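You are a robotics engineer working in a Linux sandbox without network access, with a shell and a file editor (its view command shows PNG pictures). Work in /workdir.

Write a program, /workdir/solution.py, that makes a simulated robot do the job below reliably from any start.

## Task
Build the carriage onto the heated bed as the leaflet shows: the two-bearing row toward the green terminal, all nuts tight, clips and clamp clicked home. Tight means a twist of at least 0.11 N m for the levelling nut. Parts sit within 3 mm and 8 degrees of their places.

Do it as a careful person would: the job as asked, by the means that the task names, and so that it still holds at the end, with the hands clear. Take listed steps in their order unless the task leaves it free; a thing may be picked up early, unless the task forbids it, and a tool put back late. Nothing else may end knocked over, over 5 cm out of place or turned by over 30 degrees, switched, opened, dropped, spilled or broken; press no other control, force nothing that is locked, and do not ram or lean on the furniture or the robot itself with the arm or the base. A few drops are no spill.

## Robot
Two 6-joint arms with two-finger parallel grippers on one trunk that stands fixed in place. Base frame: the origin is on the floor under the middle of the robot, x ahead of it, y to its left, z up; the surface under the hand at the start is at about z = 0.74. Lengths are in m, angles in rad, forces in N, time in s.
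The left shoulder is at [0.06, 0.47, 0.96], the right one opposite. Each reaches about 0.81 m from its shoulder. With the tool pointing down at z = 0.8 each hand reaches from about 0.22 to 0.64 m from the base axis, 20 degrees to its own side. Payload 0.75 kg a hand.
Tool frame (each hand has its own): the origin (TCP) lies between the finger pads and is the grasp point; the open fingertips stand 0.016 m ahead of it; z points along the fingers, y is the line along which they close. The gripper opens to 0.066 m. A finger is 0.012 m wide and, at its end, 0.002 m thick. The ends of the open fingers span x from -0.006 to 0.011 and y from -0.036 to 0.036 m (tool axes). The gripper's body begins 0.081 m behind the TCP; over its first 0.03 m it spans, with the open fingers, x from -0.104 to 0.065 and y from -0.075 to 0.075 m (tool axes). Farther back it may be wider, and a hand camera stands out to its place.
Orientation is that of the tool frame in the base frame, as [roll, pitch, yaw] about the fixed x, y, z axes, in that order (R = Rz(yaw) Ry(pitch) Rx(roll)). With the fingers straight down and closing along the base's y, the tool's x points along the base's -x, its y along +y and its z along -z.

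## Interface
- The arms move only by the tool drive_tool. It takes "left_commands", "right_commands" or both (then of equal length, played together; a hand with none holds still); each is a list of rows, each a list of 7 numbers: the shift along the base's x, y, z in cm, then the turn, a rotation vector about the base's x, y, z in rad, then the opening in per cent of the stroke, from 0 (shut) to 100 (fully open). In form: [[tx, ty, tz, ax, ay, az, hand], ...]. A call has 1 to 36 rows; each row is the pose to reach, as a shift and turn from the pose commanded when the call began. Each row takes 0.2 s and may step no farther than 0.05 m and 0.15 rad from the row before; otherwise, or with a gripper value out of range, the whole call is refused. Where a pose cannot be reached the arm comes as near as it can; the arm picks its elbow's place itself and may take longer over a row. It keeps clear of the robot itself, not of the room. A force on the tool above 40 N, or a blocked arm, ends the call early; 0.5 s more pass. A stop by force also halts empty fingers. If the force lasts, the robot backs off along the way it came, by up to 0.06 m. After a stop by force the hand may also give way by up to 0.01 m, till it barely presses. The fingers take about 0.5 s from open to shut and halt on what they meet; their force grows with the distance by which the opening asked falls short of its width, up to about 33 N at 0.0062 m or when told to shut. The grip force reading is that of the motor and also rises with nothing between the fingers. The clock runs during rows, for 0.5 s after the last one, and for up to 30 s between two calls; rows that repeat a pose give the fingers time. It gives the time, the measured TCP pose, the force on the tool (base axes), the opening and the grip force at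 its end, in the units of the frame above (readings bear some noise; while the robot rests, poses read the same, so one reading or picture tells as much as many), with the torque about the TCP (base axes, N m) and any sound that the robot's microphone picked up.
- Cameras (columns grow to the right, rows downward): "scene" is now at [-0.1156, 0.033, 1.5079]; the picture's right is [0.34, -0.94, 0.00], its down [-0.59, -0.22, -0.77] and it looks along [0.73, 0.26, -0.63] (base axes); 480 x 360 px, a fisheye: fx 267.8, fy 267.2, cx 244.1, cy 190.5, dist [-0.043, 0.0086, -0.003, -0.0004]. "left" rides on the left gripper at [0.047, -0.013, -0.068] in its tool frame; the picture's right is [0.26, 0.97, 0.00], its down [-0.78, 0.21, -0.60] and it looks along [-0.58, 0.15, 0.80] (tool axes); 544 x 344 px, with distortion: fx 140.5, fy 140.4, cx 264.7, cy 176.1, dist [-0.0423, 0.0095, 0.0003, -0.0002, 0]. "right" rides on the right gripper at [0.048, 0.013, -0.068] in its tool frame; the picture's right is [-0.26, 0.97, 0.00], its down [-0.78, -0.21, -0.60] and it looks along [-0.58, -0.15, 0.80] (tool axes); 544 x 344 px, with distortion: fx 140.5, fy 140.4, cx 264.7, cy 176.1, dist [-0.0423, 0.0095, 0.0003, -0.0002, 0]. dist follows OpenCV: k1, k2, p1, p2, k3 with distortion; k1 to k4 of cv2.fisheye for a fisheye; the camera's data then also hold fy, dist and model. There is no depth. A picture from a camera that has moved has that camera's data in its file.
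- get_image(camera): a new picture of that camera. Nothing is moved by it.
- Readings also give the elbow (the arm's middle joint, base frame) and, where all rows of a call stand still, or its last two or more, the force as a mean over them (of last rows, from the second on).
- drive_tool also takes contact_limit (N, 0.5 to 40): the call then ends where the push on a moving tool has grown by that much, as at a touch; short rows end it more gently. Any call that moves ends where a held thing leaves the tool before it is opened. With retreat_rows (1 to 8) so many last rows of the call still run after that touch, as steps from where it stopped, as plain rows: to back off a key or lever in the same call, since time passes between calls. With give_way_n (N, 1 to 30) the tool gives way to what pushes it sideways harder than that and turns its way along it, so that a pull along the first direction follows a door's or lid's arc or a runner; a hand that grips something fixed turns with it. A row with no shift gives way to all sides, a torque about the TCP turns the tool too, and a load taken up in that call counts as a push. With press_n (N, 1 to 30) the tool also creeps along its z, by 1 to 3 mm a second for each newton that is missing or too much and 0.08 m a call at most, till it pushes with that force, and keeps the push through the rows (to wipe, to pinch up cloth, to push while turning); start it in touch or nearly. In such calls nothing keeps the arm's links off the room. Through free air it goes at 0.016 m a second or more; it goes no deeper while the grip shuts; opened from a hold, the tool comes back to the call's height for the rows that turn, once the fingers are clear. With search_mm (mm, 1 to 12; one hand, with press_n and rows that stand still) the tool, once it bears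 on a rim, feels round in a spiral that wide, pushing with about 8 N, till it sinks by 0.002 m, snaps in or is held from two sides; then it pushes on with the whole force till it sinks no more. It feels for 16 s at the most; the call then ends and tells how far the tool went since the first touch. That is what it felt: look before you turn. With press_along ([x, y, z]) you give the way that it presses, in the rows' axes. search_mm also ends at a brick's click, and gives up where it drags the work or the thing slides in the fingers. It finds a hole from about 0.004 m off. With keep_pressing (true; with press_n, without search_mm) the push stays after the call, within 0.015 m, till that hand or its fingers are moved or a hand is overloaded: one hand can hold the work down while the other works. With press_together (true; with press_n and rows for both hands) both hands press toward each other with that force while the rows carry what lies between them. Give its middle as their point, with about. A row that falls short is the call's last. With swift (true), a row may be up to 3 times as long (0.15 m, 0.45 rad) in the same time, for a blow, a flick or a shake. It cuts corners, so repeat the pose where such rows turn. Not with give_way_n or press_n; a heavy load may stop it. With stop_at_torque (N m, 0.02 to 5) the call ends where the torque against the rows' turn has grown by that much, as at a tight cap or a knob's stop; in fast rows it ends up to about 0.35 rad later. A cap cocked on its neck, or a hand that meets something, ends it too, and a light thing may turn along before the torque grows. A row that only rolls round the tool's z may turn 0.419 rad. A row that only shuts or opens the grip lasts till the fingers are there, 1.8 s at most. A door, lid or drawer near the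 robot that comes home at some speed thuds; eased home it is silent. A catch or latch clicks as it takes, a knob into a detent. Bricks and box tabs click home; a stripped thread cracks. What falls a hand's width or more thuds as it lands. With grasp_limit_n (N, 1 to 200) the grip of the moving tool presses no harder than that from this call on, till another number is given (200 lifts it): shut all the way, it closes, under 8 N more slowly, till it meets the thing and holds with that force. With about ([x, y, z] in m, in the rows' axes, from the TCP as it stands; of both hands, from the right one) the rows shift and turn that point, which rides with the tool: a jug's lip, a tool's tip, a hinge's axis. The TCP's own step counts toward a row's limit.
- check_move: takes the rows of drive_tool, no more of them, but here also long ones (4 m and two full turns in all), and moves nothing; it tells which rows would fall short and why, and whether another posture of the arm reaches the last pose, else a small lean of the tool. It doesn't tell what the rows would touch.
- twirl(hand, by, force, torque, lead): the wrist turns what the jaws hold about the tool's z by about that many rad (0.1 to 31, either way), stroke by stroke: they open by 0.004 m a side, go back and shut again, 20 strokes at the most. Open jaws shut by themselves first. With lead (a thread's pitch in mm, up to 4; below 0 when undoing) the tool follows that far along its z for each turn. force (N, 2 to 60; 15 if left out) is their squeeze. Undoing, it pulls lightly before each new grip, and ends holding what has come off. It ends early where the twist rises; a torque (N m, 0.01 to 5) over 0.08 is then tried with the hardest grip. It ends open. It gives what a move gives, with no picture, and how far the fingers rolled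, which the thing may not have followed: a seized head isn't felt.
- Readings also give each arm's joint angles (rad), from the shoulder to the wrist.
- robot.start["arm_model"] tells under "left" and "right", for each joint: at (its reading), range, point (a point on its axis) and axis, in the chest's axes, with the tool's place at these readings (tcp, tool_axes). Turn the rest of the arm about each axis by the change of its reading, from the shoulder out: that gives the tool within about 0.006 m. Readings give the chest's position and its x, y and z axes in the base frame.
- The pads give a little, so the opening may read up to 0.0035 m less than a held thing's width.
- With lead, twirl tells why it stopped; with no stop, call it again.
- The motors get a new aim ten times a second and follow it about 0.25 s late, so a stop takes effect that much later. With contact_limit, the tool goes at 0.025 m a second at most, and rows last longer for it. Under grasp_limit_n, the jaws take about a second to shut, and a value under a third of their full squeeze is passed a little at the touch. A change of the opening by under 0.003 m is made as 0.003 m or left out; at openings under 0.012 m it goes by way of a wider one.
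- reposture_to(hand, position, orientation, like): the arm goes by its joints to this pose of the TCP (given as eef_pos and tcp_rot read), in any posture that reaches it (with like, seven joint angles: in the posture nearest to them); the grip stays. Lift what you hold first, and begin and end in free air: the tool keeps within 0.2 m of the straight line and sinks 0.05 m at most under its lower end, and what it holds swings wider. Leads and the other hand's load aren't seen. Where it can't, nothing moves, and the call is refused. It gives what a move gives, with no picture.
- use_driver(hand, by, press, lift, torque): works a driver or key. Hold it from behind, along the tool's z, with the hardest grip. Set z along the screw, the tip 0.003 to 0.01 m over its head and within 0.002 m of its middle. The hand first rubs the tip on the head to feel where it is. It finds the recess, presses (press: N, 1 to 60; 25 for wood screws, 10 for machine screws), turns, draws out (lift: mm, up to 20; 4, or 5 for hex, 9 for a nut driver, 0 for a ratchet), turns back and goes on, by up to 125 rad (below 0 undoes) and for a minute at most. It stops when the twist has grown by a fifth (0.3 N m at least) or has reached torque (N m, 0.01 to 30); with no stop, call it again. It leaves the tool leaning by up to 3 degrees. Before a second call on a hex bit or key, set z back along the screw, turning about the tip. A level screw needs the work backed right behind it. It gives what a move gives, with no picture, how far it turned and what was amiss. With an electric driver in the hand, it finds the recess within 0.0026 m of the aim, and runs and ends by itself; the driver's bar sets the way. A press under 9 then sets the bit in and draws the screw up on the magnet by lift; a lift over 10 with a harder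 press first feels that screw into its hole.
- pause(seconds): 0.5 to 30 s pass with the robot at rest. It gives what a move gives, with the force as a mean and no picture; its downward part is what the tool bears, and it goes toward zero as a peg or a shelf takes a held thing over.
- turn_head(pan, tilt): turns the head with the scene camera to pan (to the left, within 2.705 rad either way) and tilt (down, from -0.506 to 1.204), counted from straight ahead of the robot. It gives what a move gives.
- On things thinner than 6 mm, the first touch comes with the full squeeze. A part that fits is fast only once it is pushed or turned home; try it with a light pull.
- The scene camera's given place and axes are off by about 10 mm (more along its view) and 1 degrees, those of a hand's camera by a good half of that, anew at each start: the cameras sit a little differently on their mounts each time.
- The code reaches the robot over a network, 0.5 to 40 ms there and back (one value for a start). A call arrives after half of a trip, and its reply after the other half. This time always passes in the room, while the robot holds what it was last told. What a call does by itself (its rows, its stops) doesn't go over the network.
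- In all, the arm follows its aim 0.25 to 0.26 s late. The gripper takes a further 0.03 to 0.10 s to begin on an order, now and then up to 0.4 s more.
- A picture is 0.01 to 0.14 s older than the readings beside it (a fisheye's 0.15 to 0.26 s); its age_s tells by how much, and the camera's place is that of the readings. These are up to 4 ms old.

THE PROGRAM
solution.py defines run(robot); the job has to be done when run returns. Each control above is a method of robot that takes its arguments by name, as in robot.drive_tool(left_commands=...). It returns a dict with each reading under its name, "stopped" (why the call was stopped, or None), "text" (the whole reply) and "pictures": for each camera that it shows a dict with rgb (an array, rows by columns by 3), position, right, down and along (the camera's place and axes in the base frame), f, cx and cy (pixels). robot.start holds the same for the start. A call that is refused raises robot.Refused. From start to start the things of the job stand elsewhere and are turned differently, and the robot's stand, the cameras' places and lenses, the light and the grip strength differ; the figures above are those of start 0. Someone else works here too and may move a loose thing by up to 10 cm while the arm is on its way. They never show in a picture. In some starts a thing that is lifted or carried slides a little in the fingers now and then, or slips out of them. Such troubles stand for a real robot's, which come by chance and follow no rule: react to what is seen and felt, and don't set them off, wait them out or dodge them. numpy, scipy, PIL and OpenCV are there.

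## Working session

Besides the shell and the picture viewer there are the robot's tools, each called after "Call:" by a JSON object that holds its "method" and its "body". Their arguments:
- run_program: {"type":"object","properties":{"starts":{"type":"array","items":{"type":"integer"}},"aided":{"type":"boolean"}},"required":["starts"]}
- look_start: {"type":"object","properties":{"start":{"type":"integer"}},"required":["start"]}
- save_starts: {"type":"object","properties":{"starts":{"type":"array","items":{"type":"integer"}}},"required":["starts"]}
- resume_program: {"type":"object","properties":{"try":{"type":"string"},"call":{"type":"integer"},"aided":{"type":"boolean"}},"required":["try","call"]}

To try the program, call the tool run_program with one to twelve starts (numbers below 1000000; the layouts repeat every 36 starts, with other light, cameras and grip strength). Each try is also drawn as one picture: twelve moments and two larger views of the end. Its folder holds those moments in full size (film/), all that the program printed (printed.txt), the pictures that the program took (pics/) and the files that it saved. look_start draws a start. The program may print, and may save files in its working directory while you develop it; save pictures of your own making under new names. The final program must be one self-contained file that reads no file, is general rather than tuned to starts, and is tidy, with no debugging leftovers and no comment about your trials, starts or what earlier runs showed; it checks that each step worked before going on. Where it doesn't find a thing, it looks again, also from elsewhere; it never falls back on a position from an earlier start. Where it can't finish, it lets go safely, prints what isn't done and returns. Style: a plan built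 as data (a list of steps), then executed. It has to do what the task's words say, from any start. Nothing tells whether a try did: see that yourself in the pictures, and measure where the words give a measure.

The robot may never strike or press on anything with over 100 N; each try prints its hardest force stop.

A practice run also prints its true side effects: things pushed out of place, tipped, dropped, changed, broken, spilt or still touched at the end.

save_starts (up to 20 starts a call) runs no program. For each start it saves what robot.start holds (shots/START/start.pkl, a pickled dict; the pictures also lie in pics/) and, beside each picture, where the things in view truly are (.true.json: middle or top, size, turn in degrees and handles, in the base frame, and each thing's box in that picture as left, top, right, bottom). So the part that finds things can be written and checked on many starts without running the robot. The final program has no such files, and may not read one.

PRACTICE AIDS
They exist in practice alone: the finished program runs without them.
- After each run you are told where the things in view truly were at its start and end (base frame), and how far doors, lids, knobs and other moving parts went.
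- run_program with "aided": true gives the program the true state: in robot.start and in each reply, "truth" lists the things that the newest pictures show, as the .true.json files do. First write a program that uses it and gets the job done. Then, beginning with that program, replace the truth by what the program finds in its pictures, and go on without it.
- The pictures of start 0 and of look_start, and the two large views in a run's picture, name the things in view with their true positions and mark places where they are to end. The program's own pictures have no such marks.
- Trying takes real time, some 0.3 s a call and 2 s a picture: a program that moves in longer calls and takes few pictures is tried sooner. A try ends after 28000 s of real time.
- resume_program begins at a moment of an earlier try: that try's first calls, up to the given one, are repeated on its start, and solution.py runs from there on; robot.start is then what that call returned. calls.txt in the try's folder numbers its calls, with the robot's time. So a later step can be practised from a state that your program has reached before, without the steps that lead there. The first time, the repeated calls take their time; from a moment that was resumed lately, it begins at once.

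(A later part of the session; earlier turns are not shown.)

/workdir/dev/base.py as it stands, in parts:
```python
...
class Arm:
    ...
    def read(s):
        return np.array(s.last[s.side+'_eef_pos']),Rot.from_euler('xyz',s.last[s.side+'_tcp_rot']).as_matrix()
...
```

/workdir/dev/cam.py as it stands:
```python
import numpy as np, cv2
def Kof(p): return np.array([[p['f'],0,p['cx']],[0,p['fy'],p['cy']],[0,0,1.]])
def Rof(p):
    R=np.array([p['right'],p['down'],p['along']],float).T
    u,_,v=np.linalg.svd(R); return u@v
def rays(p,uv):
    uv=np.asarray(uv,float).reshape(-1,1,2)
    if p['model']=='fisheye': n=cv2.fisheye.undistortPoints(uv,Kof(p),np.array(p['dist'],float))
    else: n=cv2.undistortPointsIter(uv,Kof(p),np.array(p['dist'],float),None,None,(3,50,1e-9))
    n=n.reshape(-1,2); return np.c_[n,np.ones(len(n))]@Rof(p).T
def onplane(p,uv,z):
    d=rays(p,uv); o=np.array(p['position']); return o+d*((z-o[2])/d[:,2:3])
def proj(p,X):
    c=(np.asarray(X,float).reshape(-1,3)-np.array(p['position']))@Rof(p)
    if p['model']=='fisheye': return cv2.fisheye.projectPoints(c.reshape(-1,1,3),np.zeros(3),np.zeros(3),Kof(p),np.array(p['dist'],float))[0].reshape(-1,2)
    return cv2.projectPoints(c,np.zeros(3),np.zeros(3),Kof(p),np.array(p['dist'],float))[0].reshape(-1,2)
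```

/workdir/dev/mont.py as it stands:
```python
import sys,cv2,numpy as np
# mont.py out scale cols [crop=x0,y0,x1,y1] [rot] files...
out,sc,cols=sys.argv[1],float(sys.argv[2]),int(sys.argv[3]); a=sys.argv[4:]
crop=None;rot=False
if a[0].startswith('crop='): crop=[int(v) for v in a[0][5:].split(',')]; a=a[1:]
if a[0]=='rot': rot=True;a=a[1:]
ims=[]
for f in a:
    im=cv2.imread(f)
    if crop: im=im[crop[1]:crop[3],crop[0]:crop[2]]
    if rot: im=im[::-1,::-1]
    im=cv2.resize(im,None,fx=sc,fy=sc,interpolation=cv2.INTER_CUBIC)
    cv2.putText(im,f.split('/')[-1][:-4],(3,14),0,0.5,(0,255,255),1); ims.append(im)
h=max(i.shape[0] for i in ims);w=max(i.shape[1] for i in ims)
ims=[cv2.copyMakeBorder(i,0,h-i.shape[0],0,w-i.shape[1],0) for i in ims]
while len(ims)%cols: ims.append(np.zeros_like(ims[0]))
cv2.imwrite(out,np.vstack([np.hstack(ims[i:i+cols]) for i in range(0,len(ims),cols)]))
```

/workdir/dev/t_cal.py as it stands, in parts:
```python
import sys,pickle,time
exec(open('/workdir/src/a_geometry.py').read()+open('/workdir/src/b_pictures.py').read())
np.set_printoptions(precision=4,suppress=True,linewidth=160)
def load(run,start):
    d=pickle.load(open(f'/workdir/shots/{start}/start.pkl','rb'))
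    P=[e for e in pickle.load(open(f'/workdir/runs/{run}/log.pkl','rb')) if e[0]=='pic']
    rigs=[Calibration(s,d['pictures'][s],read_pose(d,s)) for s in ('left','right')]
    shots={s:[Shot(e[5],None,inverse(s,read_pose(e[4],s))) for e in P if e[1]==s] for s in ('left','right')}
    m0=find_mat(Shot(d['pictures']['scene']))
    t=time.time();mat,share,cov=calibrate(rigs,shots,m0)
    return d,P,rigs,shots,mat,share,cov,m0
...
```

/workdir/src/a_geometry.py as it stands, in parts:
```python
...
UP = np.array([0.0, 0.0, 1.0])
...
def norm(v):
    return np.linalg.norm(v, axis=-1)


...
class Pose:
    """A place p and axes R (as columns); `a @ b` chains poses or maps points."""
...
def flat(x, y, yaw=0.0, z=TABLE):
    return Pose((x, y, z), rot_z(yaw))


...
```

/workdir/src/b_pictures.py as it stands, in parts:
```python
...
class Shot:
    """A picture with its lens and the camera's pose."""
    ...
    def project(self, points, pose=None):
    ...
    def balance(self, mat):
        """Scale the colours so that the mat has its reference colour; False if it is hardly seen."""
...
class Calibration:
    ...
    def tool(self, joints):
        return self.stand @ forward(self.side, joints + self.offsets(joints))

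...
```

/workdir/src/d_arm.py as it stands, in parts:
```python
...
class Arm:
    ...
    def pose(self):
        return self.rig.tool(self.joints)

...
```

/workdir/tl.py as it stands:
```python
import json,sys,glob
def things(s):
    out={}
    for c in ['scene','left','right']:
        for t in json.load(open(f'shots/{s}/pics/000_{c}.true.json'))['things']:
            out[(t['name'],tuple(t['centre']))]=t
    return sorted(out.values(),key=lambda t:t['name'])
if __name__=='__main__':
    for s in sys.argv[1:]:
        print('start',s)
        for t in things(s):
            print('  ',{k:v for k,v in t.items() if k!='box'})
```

```bash
cd /workdir && python3 tl.py 0 7 && ls runs/008_start7 runs/008_start7/pics | head -60 && cat runs/008_start7/say.txt | tail -70
```

```text
start 0
   {'name': 'bearing clip', 'centre': [0.359, 0.166, 0.747], 'size': [0.014, 0.029, 0.024], 'yaw': 5.0, 'tilt': 90, 'foot_top_z': [0.74, 0.754]}
   {'name': 'bearing clip', 'centre': [0.495, -0.269, 0.747], 'size': [0.014, 0.029, 0.024], 'yaw': -59.0, 'tilt': 90, 'foot_top_z': [0.74, 0.754]}
   {'name': 'bearing clip', 'centre': [0.555, -0.25, 0.747], 'size': [0.014, 0.029, 0.024], 'yaw': -18.0, 'tilt': 90, 'foot_top_z': [0.74, 0.754]}
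   {'name': 'carriage plate', 'centre': [0.498, 0.256, 0.762], 'size': [0.166, 0.166, 0.016], 'yaw': -101.0, 'tilt': 0, 'foot_top_z': [0.754, 0.77]}
   {'name': 'heated bed', 'centre': [0.537, -0.011, 0.76], 'size': [0.18, 0.18, 0.04], 'yaw': -91.0, 'tilt': 0, 'foot_top_z': [0.74, 0.78]}
   {'name': 'levelling nut', 'centre': [0.31, -0.091, 0.748], 'size': [0.039, 0.039, 0.017], 'yaw': -40.0, 'tilt': 0, 'foot_top_z': [0.74, 0.757]}
   {'name': 'levelling nut', 'centre': [0.318, -0.247, 0.748], 'size': [0.039, 0.039, 0.017], 'yaw': 1.0, 'tilt': 0, 'foot_top_z': [0.74, 0.757]}
   {'name': 'levelling nut', 'centre': [0.595, -0.193, 0.748], 'size': [0.039, 0.039, 0.017], 'yaw': 178.0, 'tilt': 0, 'foot_top_z': [0.74, 0.757]}
   {'name': 'levelling nut', 'centre': [0.654, -0.222, 0.748], 'size': [0.039, 0.039, 0.017], 'yaw': -15.0, 'tilt': 0, 'foot_top_z': [0.74, 0.757]}
   {'name': 'linear bearing', 'centre': [0.404, -0.196, 0.752], 'size': [0.015, 0.015, 0.045], 'yaw': -158.0, 'tilt': 90, 'foot_top_z': [0.745, 0.76]}
   {'name': 'linear bearing', 'centre': [0.441, -0.181, 0.752], 'size': [0.015, 0.015, 0.045], 'yaw': -158.0, 'tilt': 90, 'foot_top_z': [0.745, 0.76]}
   {'name': 'linear bearing', 'centre': [0.478, -0.165, 0.752], 'size': [0.015, 0.015, 0.045], 'yaw': -158.0, 'tilt': 90, 'foot_top_z': [0.745, 0.76]}
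   {'name': 'silicone spacer', 'centre': [0.322, 0.106, 0.749], 'size': [0.015, 0.015, 0.018], 'yaw': -26.0, 'tilt': 0, 'foot_top_z': [0.74, 0.758]}
   {'name': 'silicone spacer', 'centre': [0.396, 0.081, 0.749], 'size': [0.015, 0.015, 0.018], 'yaw': -180.0, 'tilt': 0, 'foot_top_z': [0.74, 0.758]}
   {'name': 'silicone spacer', 'centre': [0.394, -0.044, 0.749], 'size': [0.015, 0.015, 0.018], 'yaw': 157.0, 'tilt': 0, 'foot_top_z': [0.74, 0.758]}
   {'name': 'silicone spacer', 'centre': [0.362, 0.29, 0.749], 'size': [0.015, 0.015, 0.018], 'yaw': 53.0, 'tilt': 0, 'foot_top_z': [0.74, 0.758]}
start 7
   {'name': 'bearing clip', 'centre': [0.406, 0.269, 0.747], 'size': [0.014, 0.029, 0.024], 'yaw': -79.0, 'tilt': 90, 'foot_top_z': [0.74, 0.754]}
   {'name': 'bearing clip', 'centre': [0.378, -0.103, 0.747], 'size': [0.014, 0.029, 0.024], 'yaw': -34.0, 'tilt': 90, 'foot_top_z': [0.74, 0.754]}
   {'name': 'bearing clip', 'centre': [0.323, -0.066, 0.747], 'size': [0.014, 0.029, 0.024], 'yaw': -104.0, 'tilt': 90, 'foot_top_z': [0.74, 0.754]}
   {'name': 'carriage plate', 'centre': [0.561, 0.244, 0.762], 'size': [0.166, 0.166, 0.016], 'yaw': -98.0, 'tilt': 0, 'foot_top_z': [0.754, 0.77]}
   {'name': 'heated bed', 'centre': [0.495, 0.035, 0.76], 'size': [0.18, 0.18, 0.04], 'yaw': -94.0, 'tilt': 0, 'foot_top_z': [0.74, 0.78]}
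   {'name': 'levelling nut', 'centre': [0.34, 0.013, 0.748], 'size': [0.039, 0.039, 0.017], 'yaw': -51.0, 'tilt': 0, 'foot_top_z': [0.74, 0.757]}
   {'name': 'levelling nut', 'centre': [0.725, -0.262, 0.748], 'size': [0.039, 0.039, 0.017], 'yaw': -75.0, 'tilt': 0, 'foot_top_z': [0.74, 0.757]}
   {'name': 'levelling nut', 'centre': [0.624, -0.155, 0.748], 'size': [0.039, 0.039, 0.017], 'yaw': -1.0, 'tilt': 0, 'foot_top_z': [0.74, 0.757]}
   {'name': 'levelling nut', 'centre': [0.53, -0.191, 0.748], 'size': [0.039, 0.039, 0.017], 'yaw': -147.0, 'tilt': 0, 'foot_top_z': [0.74, 0.757]}
   {'name': 'linear bearing', 'centre': [0.386, -0.221, 0.752], 'size': [0.015, 0.015, 0.045], 'yaw': 174.0, 'tilt': 90, 'foot_top_z': [0.745, 0.76]}
   {'name': 'linear bearing', 'centre': [0.426, -0.225, 0.752], 'size': [0.015, 0.015, 0.045], 'yaw': 174.0, 'tilt': 90, 'foot_top_z': [0.745, 0.76]}
   {'name': 'linear bearing', 'centre': [0.466, -0.229, 0.752], 'size': [0.015, 0.015, 0.045], 'yaw': 174.0, 'tilt': 90, 'foot_top_z': [0.745, 0.76]}
   {'name': 'silicone spacer', 'centre': [0.388, 0.313, 0.749], 'size': [0.015, 0.015, 0.018], 'yaw': -128.0, 'tilt': 0, 'foot_top_z': [0.74, 0.758]}
   {'name': 'silicone spacer', 'centre': [0.318, 0.138, 0.749], 'size': [0.015, 0.015, 0.018], 'yaw': 21.0, 'tilt': 0, 'foot_top_z': [0.74, 0.758]}
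   {'name': 'silicone spacer', 'centre': [0.301, 0.31, 0.749], 'size': [0.015, 0.015, 0.018], 'yaw': 38.0, 'tilt': 0, 'foot_top_z': [0.74, 0.758]}
   {'name': 'silicone spacer', 'centre': [0.341, 0.082, 0.749], 'size': [0.015, 0.015, 0.018], 'yaw': -81.0, 'tilt': 0, 'foot_top_z': [0.74, 0.758]}
runs/008_start7:
calls.txt
ck_cal.pkl
film
film.png
pics
printed.txt
rec.pkl
say.txt
solution.py

runs/008_start7/pics:
000_left.json
000_left.png
000_right.json
000_right.png
000_scene.json
000_scene.png
005_scene.json
005_scene.png
007_right.json
007_right.png
010_right.json
010_right.png
012_right.json
012_right.png
015_right.json
015_right.png
017_right.json
017_right.png
019_right.json
019_right.png
022_right.json
022_right.png
024_right.json
024_right.png
027_right.json
027_right.png
029_right.json
029_right.png
033_right.json
033_right.png
037_left.json
037_left.png
039_left.json
039_left.png
042_left.json
042_left.png
044_left.json
044_left.png
046_left.json
046_left.png
049_left.json
049_left.png
051_left.json
051_left.png
054_left.json
054_left.png
056_left.json
056_left.png
[11] view r at [381.7 -50.1 859. ] miss [-1.7  0.1  1. ] [1.5 0.3 0.2] lag [ -9.  -4.   3.  25. -20. -10.] F [-6.9, -8.6, 0.0] w 0.066  
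[13] view r at [ 402.9 -152.1  865.3] miss [-2.9  2.1 -5.3] [0.5 1.2 1.8] lag [-13.  -8.   4.  56.  -1. -64.] F [4.0, 3.5, -2.7] w 0.066  
[15] view r at [ 390.9 -149.6  853.1] miss [ 9.1 -0.4  6.9] [ 0.3 -3.8 -1.9] lag [ -7.   2.  -6.  17. -16.  -4.] F [-5.9, -7.5, 1.0] w 0.066  
[17] view r at [502.2  -3.7 857.8] miss [-2.2  3.7  2.2] [-0.6  0.4  1.4] lag [-10.  10. -33.  36.  12. -40.] F [-7.9, -7.7, 1.3] w 0.066  
[19] view r at [496.8   3.7 860.2] miss [ 3.2 -3.7 -0.2] [-1.  -1.3 -1.6] lag [  2.   5. -24. -30.   7.  22.] F [-7.7, -7.0, 2.5] w 0.066  
[21] view r at [563.4 -54.  857.6] miss [-3.4  4.   2.4] [ 1.1 -1.3  0. ] lag [  4.  -9.  15. -40. -48.  35.] F [-8.9, -8.2, 0.8] w 0.066  
[23] view r at [ 455.3 -198.8  864.5] miss [-5.3 -1.2 -4.5] [1.5 1.3 0.9] lag [ -6. -40.  44.  -2. -62.  -6.] F [7.4, 6.4, -2.9] w 0.066  
[26] view r at [ 399.9 -201.7  857.4] miss [0.1 1.7 2.6] [-1.2  2.4  0.7] lag [ -3.  16. -23.  -0.  10.   3.] F [-8.1, -4.5, 1.4] w 0.066  
[29] view l at [374.3 204.3 847.5] miss [ 5.7 -4.3 12.5] [-1.1 -0.3  0.7] lag [-10.  22. -23.  12.   3. -16.] F [-5.0, 5.3, 0.4] w 0.066  
[31] view l at [379.2 198.6 864.2] miss [ 0.8  1.4 -4.2] [-0.2 -1.4 -0.4] lag [ -5.  -7.   3.  24. -33. -14.] F [-3.1, 2.1, -3.6] w 0.066  
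[33] view l at [380.5  50.7 851.1] miss [-0.5 -0.7  8.9] [-0.3  1.8  0.2] lag [ -1.  17. -30.  -2.  13.  -3.] F [-6.3, 9.9, 0.1] w 0.066  
[35] view l at [379.4  49.9 860.1] miss [ 0.6  0.1 -0.1] [-1.7  0.3 -0. ] lag [ 16.   2.  -2. -28. -21.  13.] F [-7.2, 10.3, -0.4] w 0.066  
[37] view l at [404.2 153.2 859.9] miss [-4.2 -3.2  0.1] [-0.9  0.7 -2.1] lag [ 17.  -1.   3. -63.  -1.  73.] F [6.5, -5.3, -2.6] w 0.066  
[39] view l at [390.4 151.3 851.2] miss [ 9.6 -1.3  8.8] [-0.3 -4.3  1.9] lag [  8.   8. -10. -20. -15.   8.] F [-6.8, 8.1, -0.1] w 0.066  
[41] view l at [502.4   2.8 858.1] miss [-2.4 -2.8  1.9] [ 0.9  0.4 -1.2] lag [ 11.  15. -37. -32.  16.  38.] F [-5.4, 5.4, 1.4] w 0.066  
[43] view l at [497.1  -3.1 860.2] miss [ 2.9  3.1 -0.2] [ 0.7 -1.7  1.4] lag [ -2.   7. -19.  34.  -3. -22.] F [-10.9, 9.6, 0.2] w 0.066  
[45] view l at [562.1  56.  855.9] miss [-2.1 -6.   4.1] [-1.6 -1.4  0.2] lag [ -5.  -9.  22.  43. -58. -40.] F [-3.0, 2.4, 1.7] w 0.066  
[47] view l at [454.2 199.1 864.5] miss [-4.2  0.9 -4.5] [-1.7  1.7 -1.1] lag [  8. -35.  41.  -2. -65.  12.] F [8.1, -6.8, -2.3] w 0.066  
[50] view l at [401.1 200.  858.5] miss [-1.1  0.   1.5] [ 2.2  2.4 -1. ] lag [  2.  23. -26.   9.  12.  -5.] F [-5.8, 2.9, 0.2] w 0.066  
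mat [ 0.2797 -0.2288  0.74  ] [ 0.289  -0.2486  0.74  ] -0.005584488722492113 0.9765684051398337
[-0.0025  0.0059  0.0078 -0.0078 -0.0044  0.027  -0.0164  0.0059  0.006  -0.004  -0.0006 -0.0129 -0.0038  0.0019 -0.0003  0.0031  0.0035 -0.0025 -0.0017]
[-0.0239 -0.0053  0.0014  0.0719  0.0336 -0.0787  0.004   0.0054  0.001   0.003   0.0001 -0.0035  0.0047 -0.0004  0.0002 -0.003  -0.0006 -0.0003  0.0039]
[53] move l at [410.1 153.7 813.7] miss [ 9.9 -3.7 16.3] [-1.6  0.2  0.8] lag [ -2.  23. -39.  -1.  18.  -4.] F [-6.8, 6.9, 0.9] w 0.066  
[54]  fix l at [419.3 150.  829.4] miss [0.7 0.  0.6] [-0.5 -0.3 -0.2] lag [  7.  -6. -31.  -7.  11.   8.] F [-0.4, -0.1, -4.4] w 0.066  
[55]  fix l at [420.8 148.4 831.6] miss [-0.8  1.6 -1.6] [ 0.1  0.1 -0.3] lag [  7.  -7. -13.  -3.   1.   6.] F [6.2, -5.6, -3.2] w 0.066  
[56]  fix l at [421.5 149.3 831.4] miss [-1.5  0.7 -1.4] [ 0.4  0.3 -0.3] lag [  6.  -4. -15.  -2.  10.   4.] F [7.2, -7.7, -3.1] w 0.066  
[57]  fix l at [420.5 150.8 830.5] miss [-0.5 -0.8 -0.5] [ 0.1  0.3 -0.2] lag [  0.  -3. -15.  -7.  12.   5.] F [8.0, -5.8, -2.7] w 0.066  
[58]  fix l at [419.3 151.8 829.6] miss [ 0.7 -1.8  0.4] [ 0.1  0.1 -0.2] lag [ -2.  20. -23.  -5.  15.   4.] F [-0.1, 0.1, 0.4] w 0.066  
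[59]  fix l at [418.2 151.4 828.7] miss [ 1.8 -1.4  1.3] [-0.2 -0.1 -0.2] lag [ -1.  22. -33.  -7.  18.   7.] F [-5.3, 5.8, 1.5] w 0.066  
[60]  down l at [419.  150.6 826.9] miss [ 1.  -0.6  0.1] [-0.4 -0.2 -0.1] lag [ -1.  23. -34.  -7.  14.   6.] F [-6.8, 7.6, -0.2] w 0.066  
[61]  down l at [420.5 148.9 825.8] miss [-0.5  1.1 -1.8] [ 0.1  0.3 -0.1] lag [ -1.  25. -21.  -7.  13.   7.] F [2.1, 0.2, 1.7] w 0.066  
[62]  down l at [419.2 150.3 819.9] miss [ 0.8 -0.3  1.1] [-0.4 -0.3 -0.2] lag [  5.  24. -22.  -6.  13.   6.] F [-0.9, 1.2, 1.7] w 0.066  
[63]  down l at [419.5 149.9 817.3] miss [0.5 0.1 0.7] [-0.2 -0.1 -0.2] lag [  6.  20. -18.  -6.   8.   7.] F [2.1, -2.4, 1.4] w 0.066  
[64]  down l at [419.3 150.3 814.3] miss [ 0.7 -0.3  0.7] [ 0.1  0.2 -0.2] lag [  6.  28. -27.  -5.  17.   6.] F [2.0, -1.6, 2.6] w 0.066  
[65]  down l at [419.1 150.4 810.6] miss [ 0.9 -0.4  1.4] [-0.4 -0.3 -0.1] lag [  7.  23. -33.  -6.   9.   5.] F [-7.8, 6.0, 2.2] w 0.066  
[66]  down l at [420.1 149.6 808.7] miss [-0.1  0.4  0.3] [-0.2 -0.2 -0.2] lag [  7.  19. -20.  -5.   2.   6.] F [-2.9, 3.9, 1.1] w 0.066  
[67]  down l at [421.6 148.1 806.3] miss [-1.6  1.9 -0.3] [ 0.3  0.4 -0.2] lag [  7.  21. -15.  -6.   7.   7.] F [0.7, -2.3, 2.4] w 0.066  
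[69] move l at [500.7 300.9 829.3] miss [-0.7 -0.9  0.7] [ 1.  -2.3 -0.6] lag [ -7.   4.   1.  30. -31. -14.] F [-9.2, 3.0, 1.4] w 0.066  
[70]  fix l at [505.1 297.5 834.2] miss [-5.1  2.5 -4.2] [0.4 0.6 0.8] lag [-14. -22.  22.  33. -38. -33.] F [10.0, -3.2, -2.6] w 0.066  
[71]  fix l at [500.  299.4 830.4] miss [-0.   0.6 -0.4] [-0.  -0.  -0.1] lag [ -5. -20.  19.  30. -33. -30.] F [9.3, -3.7, -2.2] w 0.066  
[72]  fix l at [499.9 299.5 830.5] miss [ 0.1  0.5 -0.5] [-0.  -0.  -0.1] lag [ -4. -19.  18.  30. -33. -31.] F [8.6, -3.6, -2.9] w 0.066  
[73]  fix l at [498.  300.9 827.1] miss [ 2.  -0.9  2.9] [ 0.  -0.1 -0.2] lag [ -5.   3.   5.  31. -22. -31.] F [3.0, -2.0, 0.9] w 0.066  
[74]  fix l at [496.  301.8 827.2] miss [ 4.  -1.8  2.8] [-0.3 -0.7 -0.3] lag [ -5.   3.  -7.  30. -23. -29.] F [-8.1, 2.2, -0.2] w 0.066  
[75]  fix l at [499.4 300.8 830.6] miss [ 0.6 -0.8 -0.6] [-0.  -0.3 -0.3] lag [ -6.   4.  -6.  32. -29. -30.] F [-6.6, 2.5, 0.3] w 0.066  
[76]  down l at [501.6 300.1 829.7] miss [-1.6 -0.1 -2.7] [ 0.2  0.3 -0.3] lag [-12.   8.   7.  31. -29. -30.] F [-1.4, 1.3, 2.0] w 0.066  
[77]  down l at [500.2 300.9 823.5] miss [-0.2 -0.9  0.5] [-0.1 -0.3 -0.3] lag [-14.   8.   7.  31. -28. -30.] F [-1.6, 2.0, 2.1] w 0.066  
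[78]  down l at [501.4 300.1 822.4] miss [-1.4 -0.1 -1.4] [ 0.1  0.1 -0.3] lag [-15.   8.  12.  32. -32. -30.] F [-0.8, -0.3, 2.2] w 0.066  
[79]  down l at [500.7 299.5 818. ] miss [-0.7  0.5 -0. ] [ 0.1  0.1 -0.3] lag [-15.   7.  14.  32. -31. -28.] F [2.1, 0.1, 2.7] w 0.066  
[80]  down l at [497.4 300.5 812.8] miss [ 2.6 -0.5  2.2] [-0.2 -0.6 -0.3] lag [-14.   7.   6.  31. -29. -27.] F [-3.7, 1.6, 1.9] w 0.066  
[81]  down l at [498.  300.4 810.3] miss [ 2.  -0.4  1.7] [-0.1 -0.4 -0.3] lag [ -8.   6.   1.  30. -35. -27.] F [-6.3, 2.5, 2.5] w 0.066  
[82]  down l at [502.  298.5 809.7] miss [-2.   1.5 -0.7] [ 0.3  0.6 -0.4] lag [ -7.   9.   2.  32. -25. -28.] F [-2.1, -0.1, 1.7] w 0.066  
[83]  down l at [498.7 299.9 805.9] miss [1.3 0.1 0.1] [ 0.1  0.1 -0.4] lag [ -5.  12.   4.  31. -21. -27.] F [1.2, -0.3, 2.6] w 0.066  
[85] move l at [495.   47.8 827.5] miss [5.  2.2 2.5] [0.4 0.4 1. ] lag [ -6.  14. -30.  38.   2. -40.] F [-7.4, 7.9, 2.0] w 0.066  
[86]  fix l at [502.   51.1 829.5] miss [-2.  -1.1  0.5] [ 0.  -0.1 -0.1] lag [ -2.  11. -25.  39.   5. -47.] F [-7.4, 8.0, 0.9] w 0.066  
[87]  fix l at [502.   51.5 829.4] miss [-2.  -1.5  0.6] [ 0.2 -0.5 -0.8] lag [-10. -13. -10.  41.   1. -35.] F [7.3, -7.4, -2.6] w 0.066  
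[88]  fix l at [500.7  50.5 829. ] miss [-0.7 -0.5  1. ] [ 0.1 -0.4 -0.5] lag [-11. -16.  -9.  36.   2. -33.] F [8.9, -9.0, -2.7] w 0.066  
[89]  fix l at [500.3  50.2 829.1] miss [-0.3 -0.2  0.9] [ 0.1 -0.4 -0.4] lag [-12. -18.  -8.  38.   2. -37.] F [9.3, -8.2, -3.3] w 0.066  
[90]  fix l at [500.2  49.9 829.2] miss [-0.2  0.1  0.8] [-0.  -0.3 -0.3] lag [-11. -21.  -5.  35.   1. -36.] F [9.1, -8.2, -3.5] w 0.066  
[91]  fix l at [499.9  49.7 831.5] miss [ 0.1  0.3 -1.5] [ 0.1 -0.2 -0.3] lag [-11. -18.  -7.  36.   2. -36.] F [9.5, -7.9, -3.4] w 0.066  
[92]  down l at [498.8  50.3 828.6] miss [ 1.2 -0.3 -1.6] [ 0.3 -0.2 -0.3] lag [ -4.  10. -12.  38.   1. -36.] F [2.8, -4.3, 1.3] w 0.066  
[93]  down l at [498.7  50.4 825.3] miss [ 1.3 -0.4 -1.3] [ 0.2 -0.3 -0.3] lag [ -3.  17. -24.  36.   5. -33.] F [-4.7, 2.5, 3.0] w 0.066  
[94]  down l at [497.9  51.  817.4] miss [ 2.1 -1.   3.6] [-0.  -0.7 -0.2] lag [ -3.  16. -35.  41.  12. -39.] F [-7.3, 6.7, 2.3] w 0.066  
[95]  down l at [500.1  49.1 818.5] miss [-0.1  0.9 -0.5] [-0.  -0.4 -0.1] lag [-10.  14. -28.  49.   5. -40.] F [-8.2, 7.7, 1.2] w 0.066  
[96]  down l at [500.8  49.3 816.3] miss [-0.8  0.7 -1.3] [-0.1 -0.1  0.2] lag [ -2.  14.  -9.  44.  -4. -44.] F [1.2, -1.5, 2.3] w 0.066  
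[97]  down l at [500.2  50.4 810.6] miss [-0.2 -0.4  1.4] [ 0.  -0.2  0.1] lag [ -3.  13.  -7.  46.  -4. -51.] F [1.7, -1.5, 3.5] w 0.066  
[98]  down l at [500.9  50.1 807.8] miss [-0.9 -0.1  1.2] [ 0.1 -0.1  0.1] lag [-10.  13. -18.  47.   3. -53.] F [-0.8, 2.5, 3.2] w 0.066  
[99]  down l at [500.8  50.4 805.8] miss [-0.8 -0.4  0.2] [ 0.2 -0.3 -0.5] lag [-11.  15. -19.  43.   6. -49.] F [0.6, -0.1, 2.5] w 0.066  
time get_image 23 33.9
time drive_tool 76 121.8
time turn_head 1 1.9
```

View /workdir/start0/pics/000_scene.png

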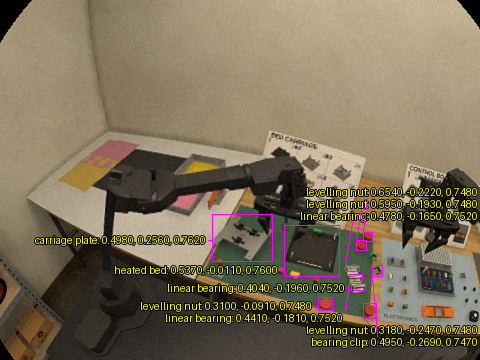

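```bash
cd /workdir && ls runs/005_start0/pics/*.png | tr '\n' ' ' && cat dev/e1.py && cat dev/ortho.py && cat > dev/cache.py <<'EOF'
import sys,pickle,os
sys.path.insert(0,'/workdir/dev')
from t_cal import *
def cached(run,st):
    f=f'/workdir/dev/cal_{run}.pkl'
    d,P,rigs,shots,mat,share,cov,m0=load(run,st)
    return d,P,rigs,shots,mat
if __name__=='__main__':
    d,P,rigs,shots,mat=cached('005_start0',0)
    for s in shots:
        for i,sh in enumerate(shots[s]):
            t=[r for r in rigs if r.side==s][0].tool(sh.joints)
            print(s,i,t.p,t.R[:,2],sh.pose.p)
EOF
python3 dev/cache.py
```

```text
runs/005_start0/pics/000_left.png runs/005_start0/pics/000_right.png runs/005_start0/pics/000_scene.png runs/005_start0/pics/004_left.png runs/005_start0/pics/006_left.png runs/005_start0/pics/010_left.png runs/005_start0/pics/012_left.png runs/005_start0/pics/016_left.png runs/005_start0/pics/020_left.png runs/005_start0/pics/024_left.png runs/005_start0/pics/026_left.png runs/005_start0/pics/029_left.png runs/005_start0/pics/031_left.png runs/005_start0/pics/035_left.png runs/005_start0/pics/037_left.png runs/005_start0/pics/041_left.png runs/005_start0/pics/043_left.png runs/005_start0/pics/046_left.png runs/005_start0/pics/048_left.png runs/005_start0/pics/050_left.png runs/005_start0/pics/055_right.png runs/005_start0/pics/058_right.png runs/005_start0/pics/062_right.png runs/005_start0/pics/066_right.png runs/005_start0/pics/068_right.png runs/005_start0/pics/072_right.png runs/005_start0/pics/074_right.png runs/005_start0/pics/078_right.png runs/005_start0/pics/082_right.png runs/005_start0/pics/084_right.png def run(robot):
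    L=Arm(robot,'left');R=Arm(robot,'right')
    def look(A,p,yaw,t=0,az=None):
        Q=lean(A.side,p,yaw,t) if az is None else ori(yaw,t,az)
        assert ok(A.side,p,Q),(p,yaw)
        A.go(p,Q);A.pic()
    try:
        R.go([0.35,-0.35,0.95],ori(0))
        for yaw in [0,-1.2,1.2]:
            look(L,[0.498,0.256,0.84],yaw)
        look(L,[0.498,0.256,0.80],1.57)
        look(L,[0.498,0.256,0.80],0)
        look(L,[0.498,0.256,0.80],-1.57)
        look(L,[0.46,0.256,0.84],0)
        look(L,[0.39,0.23,0.81],0)
        look(L,[0.39,0.23,0.78],0,0.5,0)
        look(L,[0.359,0.166,0.79],0)
        look(L,[0.359,0.166,0.79],-1.5)
        look(L,[0.39,0.04,0.79],-1.5)
        look(L,[0.39,0.04,0.79],0)
        look(L,[0.39,0.04,0.79],1.0)
        look(L,[0.46,0.03,0.83],0)
        look(L,[0.52,0.03,0.83],-0.8)
        look(L,[0.52,0.03,0.88],-0.8)
        L.go([0.35,0.3,0.95],ori(0))
        look(R,[0.31,-0.091,0.85],0)
        look(R,[0.31,-0.091,0.79],0)
        look(R,[0.31,-0.091,0.78],0.9,0.6,0.9)
        look(R,[0.38,-0.15,0.85],0)
        look(R,[0.43,-0.185,0.80],0.38)
        look(R,[0.43,-0.185,0.80],1.9)
        look(R,[0.495,-0.269,0.79],0.5)
        look(R,[0.495,-0.269,0.79],-1)
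        look(R,[0.595,-0.193,0.79],0.5,0.5)
        look(R,[0.50,-0.05,0.84],0.8)
    finally: save()
from cam import *
import pickle
def ortho(p,x0,x1,y0,y1,res=0.001,z=0.74):
    xs=np.arange(x1,x0,-res);ys=np.arange(y1,y0,-res)
    X=np.stack(np.meshgrid(xs,ys,indexing='ij'),-1); X=np.concatenate([X,np.full(X.shape[:2]+(1,),z)],-1)
    uv=proj(p,X.reshape(-1,3)).reshape(X.shape[:2]+(2,)).astype(np.float32)
    c=(X-np.array(p['position']))@Rof(p); uv[c[...,2]<0.35*np.linalg.norm(c,axis=-1)]=-10
    return cv2.remap(p['rgb'],uv[...,0],uv[...,1],cv2.INTER_CUBIC)
def pics(run): return [e for e in pickle.load(open(f'/workdir/runs/{run}/log.pkl','rb')) if e[0]=='pic']
if __name__=='__main__':
    P=pics('005_start0')
    ims=[ortho(P[i][5],0.22,0.72,-0.3,0.4,0.0011) for i in [7,11,14,17,20,26]]
    ims=[np.clip((i.astype(float)-30)*1.8,0,255).astype(np.uint8) for i in ims]
    cv2.imwrite('/tmp/m.png',np.vstack([np.hstack(ims[:3]),np.hstack(ims[3:])])[...,::-1])
left 0 [0.4967 0.2598 0.842 ] [ 0.0092  0.0118 -0.9999] [0.4548 0.2463 0.8987]
left 1 [0.4967 0.2593 0.8415] [-0.0148  0.0101 -0.9998] [0.4703 0.2925 0.8994]
left 2 [0.498  0.2605 0.8374] [ 0.0138  0.034  -0.9993] [0.4939 0.2153 0.893 ]
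left 3 [0.5014 0.2592 0.8066] [ 0.0268  0.03   -0.9992] [0.5125 0.216  0.8628]
left 4 [0.4969 0.2583 0.8004] [ 0.0088  0.0096 -0.9999] [0.4551 0.2447 0.8572]
left 5 [0.4962 0.2591 0.8019] [-0.0217  0.0147 -0.9997] [0.4844 0.2995 0.86  ]
left 6 [0.463  0.261  0.8361] [ 0.0043  0.0143 -0.9999] [0.4214 0.2472 0.8929]
left 7 [0.3917 0.2324 0.8081] [ 0.0077  0.0125 -0.9999] [0.3498 0.219  0.8648]
left 8 [0.3912 0.2304 0.7808] [ 0.4864 -0.0097 -0.8737] [0.327  0.2186 0.8106]
left 9 [0.3593 0.1705 0.7944] [ 0.0248  0.0016 -0.9997] [0.3165 0.1576 0.8506]
left 10 [0.3584 0.1695 0.7942] [-0.0116  0.0088 -0.9999] [0.3433 0.2094 0.852 ]
left 11 [0.3928 0.0456 0.79  ] [-0.0079  0.0147 -0.9999] [0.3774 0.0851 0.848 ]
left 12 [0.3935 0.0454 0.7842] [ 0.0171  0.013  -0.9998] [0.3511 0.0319 0.8405]
left 13 [0.393  0.047  0.7854] [ 0.0294  0.0347 -0.999 ] [0.3799 0.0032 0.8408]
left 14 [0.461  0.033  0.8284] [ 0.0272  0.0144 -0.9995] [0.4182 0.0189 0.8843]
left 15 [0.5201 0.0331 0.8267] [ 0.1401 -0.1255 -0.9821] [0.4745 0.0603 0.875 ]
left 16 [0.519  0.034  0.8584] [ 0.1454 -0.1354 -0.9801] [0.4731 0.0616 0.9062]
right 0 [ 0.3098 -0.0889  0.8468] [ 0.04    0.0132 -0.9991] [ 0.2601 -0.0799  0.9074]
right 1 [ 0.3127 -0.0843  0.7915] [ 0.0486  0.0275 -0.9984] [ 0.2625 -0.0764  0.8518]
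right 2 [ 0.2976 -0.0969  0.7684] [ 0.2957  0.4249 -0.8556] [ 0.2466 -0.1495  0.7977]
right 3 [ 0.378  -0.1457  0.8432] [ 0.0343  0.0052 -0.9994] [ 0.3287 -0.1364  0.9041]
right 4 [ 0.428  -0.1806  0.7984] [ 0.039   0.012  -0.9992] [ 0.3781 -0.1897  0.8589]
right 5 [ 0.4298 -0.1798  0.7975] [ 0.0101  0.0088 -0.9999] [ 0.4349 -0.2282  0.8597]
right 6 [ 0.4943 -0.2629  0.7887] [ 0.0319  0.0144 -0.9994] [ 0.4464 -0.2784  0.8495]
right 7 [ 0.4971 -0.2667  0.7884] [ 0.0451 -0.0094 -0.9989] [ 0.4768 -0.2213  0.8496]
right 8 [ 0.5928 -0.1914  0.7878] [ 0.4446  0.2367 -0.8639] [ 0.5247 -0.2173  0.8179]
right 9 [ 0.5001 -0.0454  0.8332] [ 0.0689  0.0559 -0.9961] [ 0.4558 -0.0753  0.8911]
```

```bash
cd /workdir/runs/005_start0/pics && python3 ../../../dev/mont.py /tmp/m.png 1.5 2 rot 012_left.png 016_left.png 020_left.png 029_left.png
```

```text
(no output)
```

View /tmp/m.png

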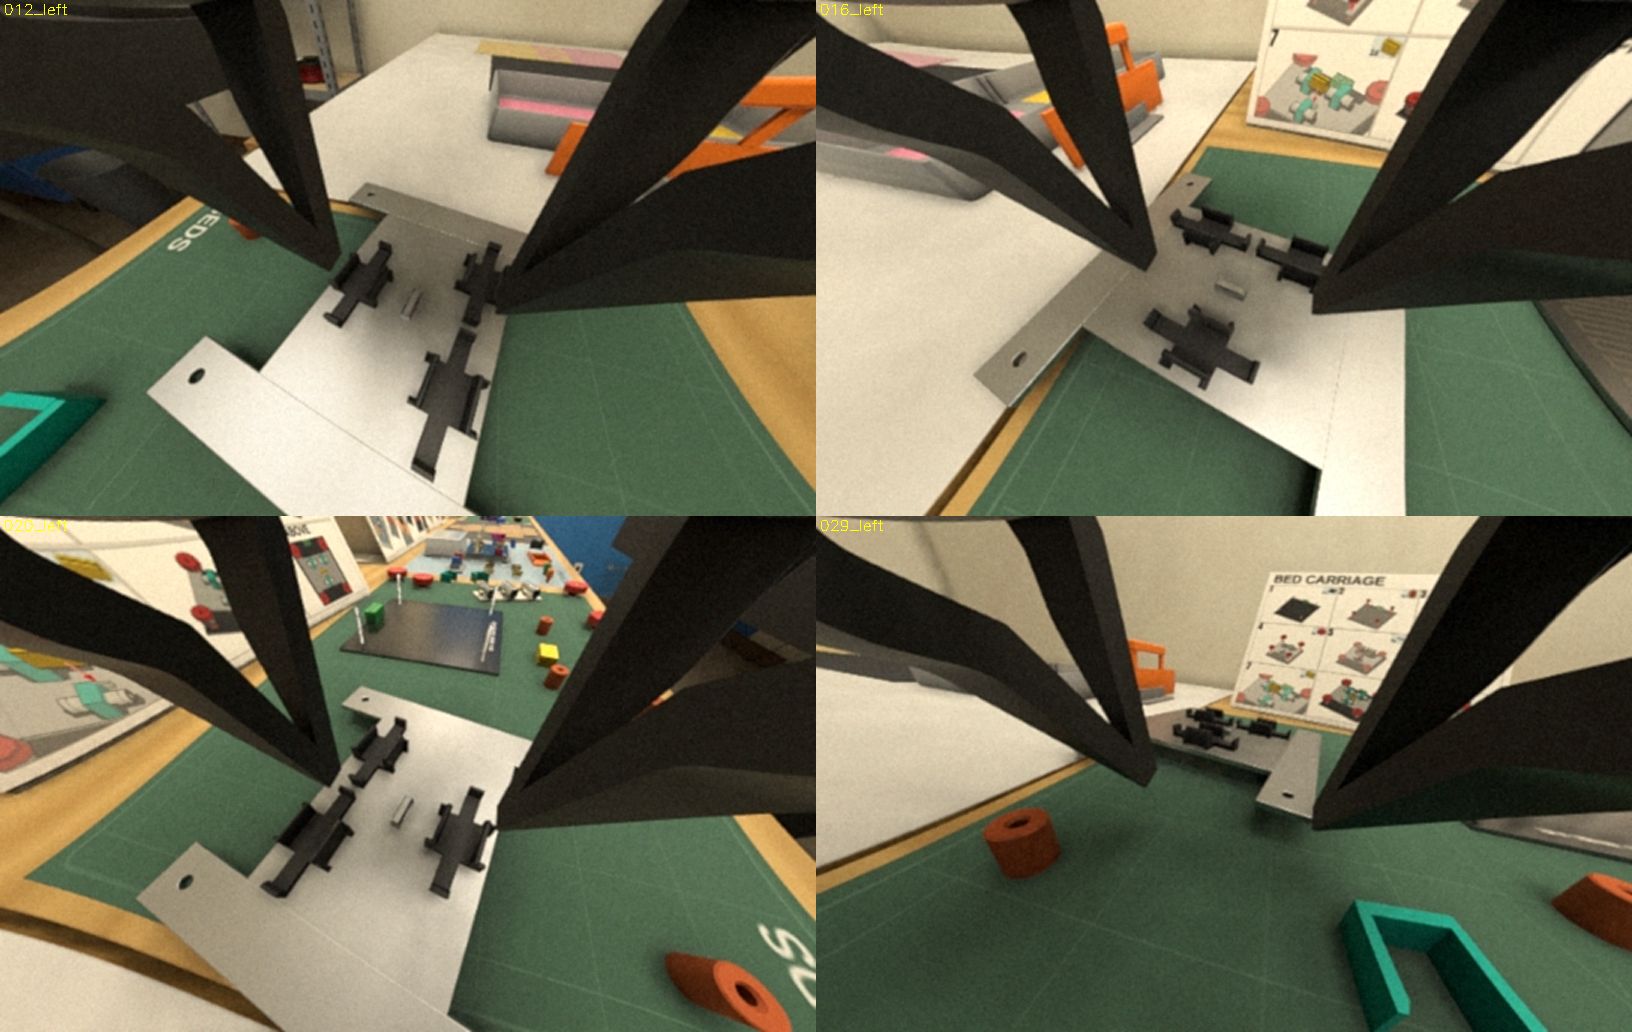

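```bash
cd /workdir && cat > dev/m.py <<'EOF'
import sys,pickle,os
exec(open('/workdir/src/a_geometry.py').read()+open('/workdir/src/b_pictures.py').read())
np.set_printoptions(precision=4,suppress=True,linewidth=160)
def shots005():
    f='/tmp/s005.pkl'
    if not os.path.exists(f):
        import t_cal
        d,P,rigs,shots,mat,share,cov,m0=t_cal.load('005_start0',0)
        out={s:[(e[5],sh.pose.p,sh.pose.R,sh.joints) for e,sh in zip([e for e in P if e[1]==s],shots[s])] for s in shots}
        pickle.dump((out,(mat.p,mat.R)),open(f,'wb'))
    out,m=pickle.load(open(f,'rb'));mat=Pose(*m)
    S={s:[Shot(p,Pose(a,b),q) for p,a,b,q in out[s]] for s in out}
    for s in S:
        for sh in S[s]: sh.balance(mat)
    return S,mat
def ortho(shot,frame,x0,x1,y0,y1,res,z=0,grid=10,gain=1.0,gamma=1.0):
    """mm; picture right = frame x, up = frame y"""
    xs=np.arange(x0,x1,res);ys=np.arange(y1,y0,-res)
    X,Y=np.meshgrid(xs,ys);P=frame@(np.dstack([X,Y,0*X+z])/1000)
    uv=shot.project(P).astype(np.float32)
    im=cv2.remap(shot.rgb,uv[...,0],uv[...,1],cv2.INTER_CUBIC)
    im=(np.clip(im*gain/255,0,1)**gamma*255).astype(np.uint8).copy()
    if grid:
        for g in np.arange(np.ceil(x0/grid)*grid,x1,grid):
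            c=int(round((g-x0)/res)); cv2.line(im,(c,0),(c,6),(255,255,0)); cv2.putText(im,'%d'%g,(c-8,17),0,0.33,(255,255,0))
            for h in np.arange(np.ceil(y0/grid)*grid,y1,grid): im[min(int(round((y1-h)/res)),len(im)-1),min(c,im.shape[1]-1)]=(255,0,255)
        for h in np.arange(np.ceil(y0/grid)*grid,y1,grid):
            r=int(round((y1-h)/res)); cv2.line(im,(0,r),(6,r),(255,255,0)); cv2.putText(im,'%d'%h,(8,r+4),0,0.33,(255,255,0))
    return im
def tile(ims,cols,out='/tmp/m.png'):
    h=max(i.shape[0] for i in ims);w=max(i.shape[1] for i in ims)
    ims=[cv2.copyMakeBorder(np.clip(i,0,255).astype(np.uint8),0,h-i.shape[0]+2,0,w-i.shape[1]+2,0) for i in ims]
    while len(ims)%cols: ims.append(np.zeros_like(ims[0]))
    cv2.imwrite(out,np.vstack([np.hstack(ims[i:i+cols]) for i in range(0,len(ims),cols)])[...,::-1])
def virtual(shot,target,half,px=400,gain=1.0,gamma=1.0,lines=(),up=UP):
    """perspective view from the shot's camera centred on target; half = half width at the target, m"""
    d=np.array(target)-shot.pose.p;r=norm(d);z=d/r;x=np.cross(z,up);x/=norm(x);y=np.cross(z,x)
    a=np.linspace(-half,half,px);X,Y=np.meshgrid(a,a)
    P=np.array(target)+X[...,None]*x+Y[...,None]*y
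    uv=shot.project(P).astype(np.float32)
    im=cv2.remap(shot.rgb,uv[...,0],uv[...,1],cv2.INTER_CUBIC)
    im=(np.clip(im*gain/255,0,1)**gamma*255).astype(np.uint8).copy()
    for L,col in lines:
        c=(np.asarray(L)-shot.pose.p)@np.stack([x,y,z],1);n=(c[...,:2]/c[...,2:]*r+half)/(2*half)*(px-1)
        for e in n: cv2.polylines(im,[np.round(e*16).astype(np.int32)],False,col,1,cv2.LINE_AA,4)
    return im
def box_edges(lo,hi):
    import itertools
    c=np.array(list(itertools.product(*zip(lo,hi))),float)
    return np.array([(a,b) for a,b in itertools.combinations(c,2) if (a!=b).sum()==1])
EOF
cd dev && python3 -c "
from m import *
S,mat=shots005();L=S['left']
F=flat(0.498,0.256,np.radians(-101),0)
tile([ortho(L[i],F,-95,95,-95,95,0.27,757) for i in (1,2)],2)
"
```

```text
(no output)
```

View /tmp/m.png

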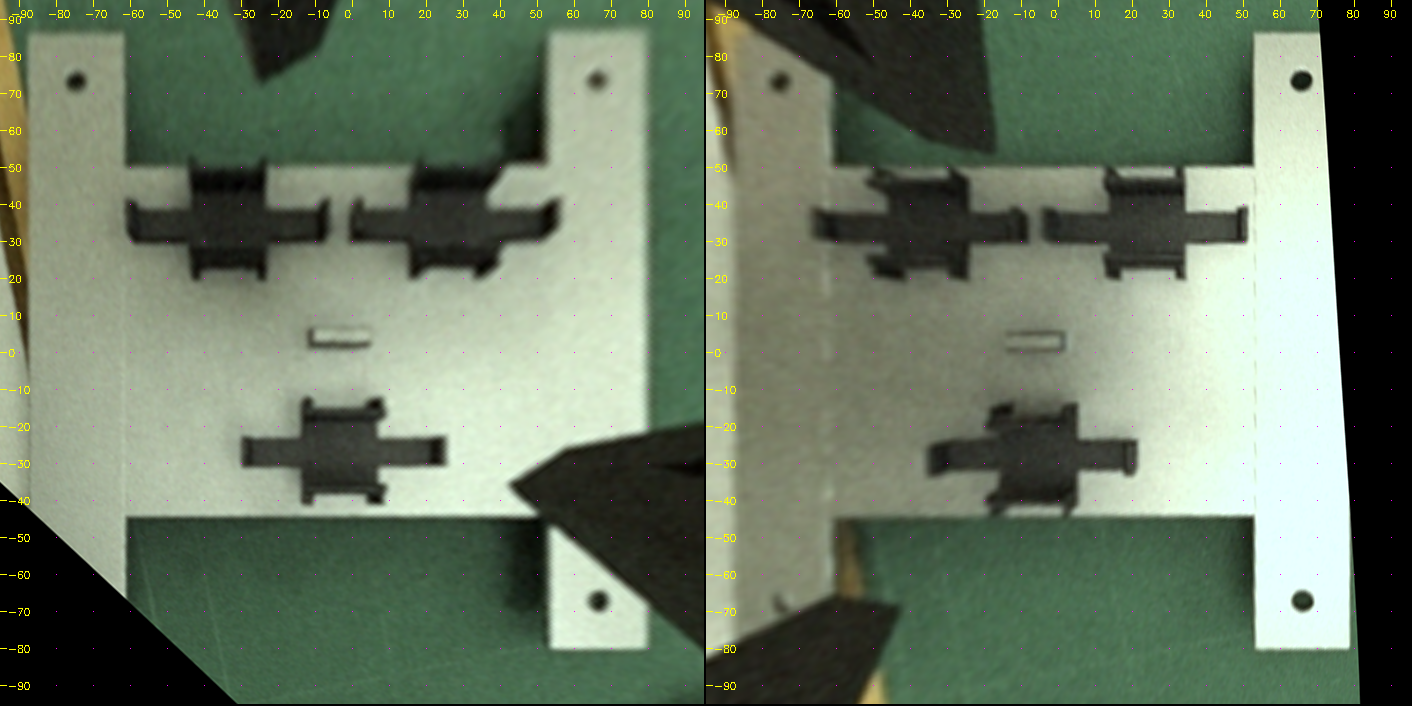

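```bash
cd /workdir/dev && python3 -c "
from m import *
S,mat=shots005();L=S['left']
F=flat(0.498,0.256,np.radians(-101),0)@flat(-0.0043,0.003,0,0)
c1=F@[0,-0.031,0.762];c2=F@[0.03,0.031,0.762];c3=F@[-0.03,0.031,0.762];t=F@[0,0,0.76]
tile([virtual(L[4],c1,0.033,460,1,0.6),virtual(L[3],c2,0.033,460,1,0.6),virtual(L[5],c3,0.033,460,1,0.6),virtual(L[5],c1,0.033,460,1,0.6),virtual(L[4],t,0.018,460,1,1),virtual(L[5],t,0.018,460,1,1)],3)
"
```

```text
(no output)
```

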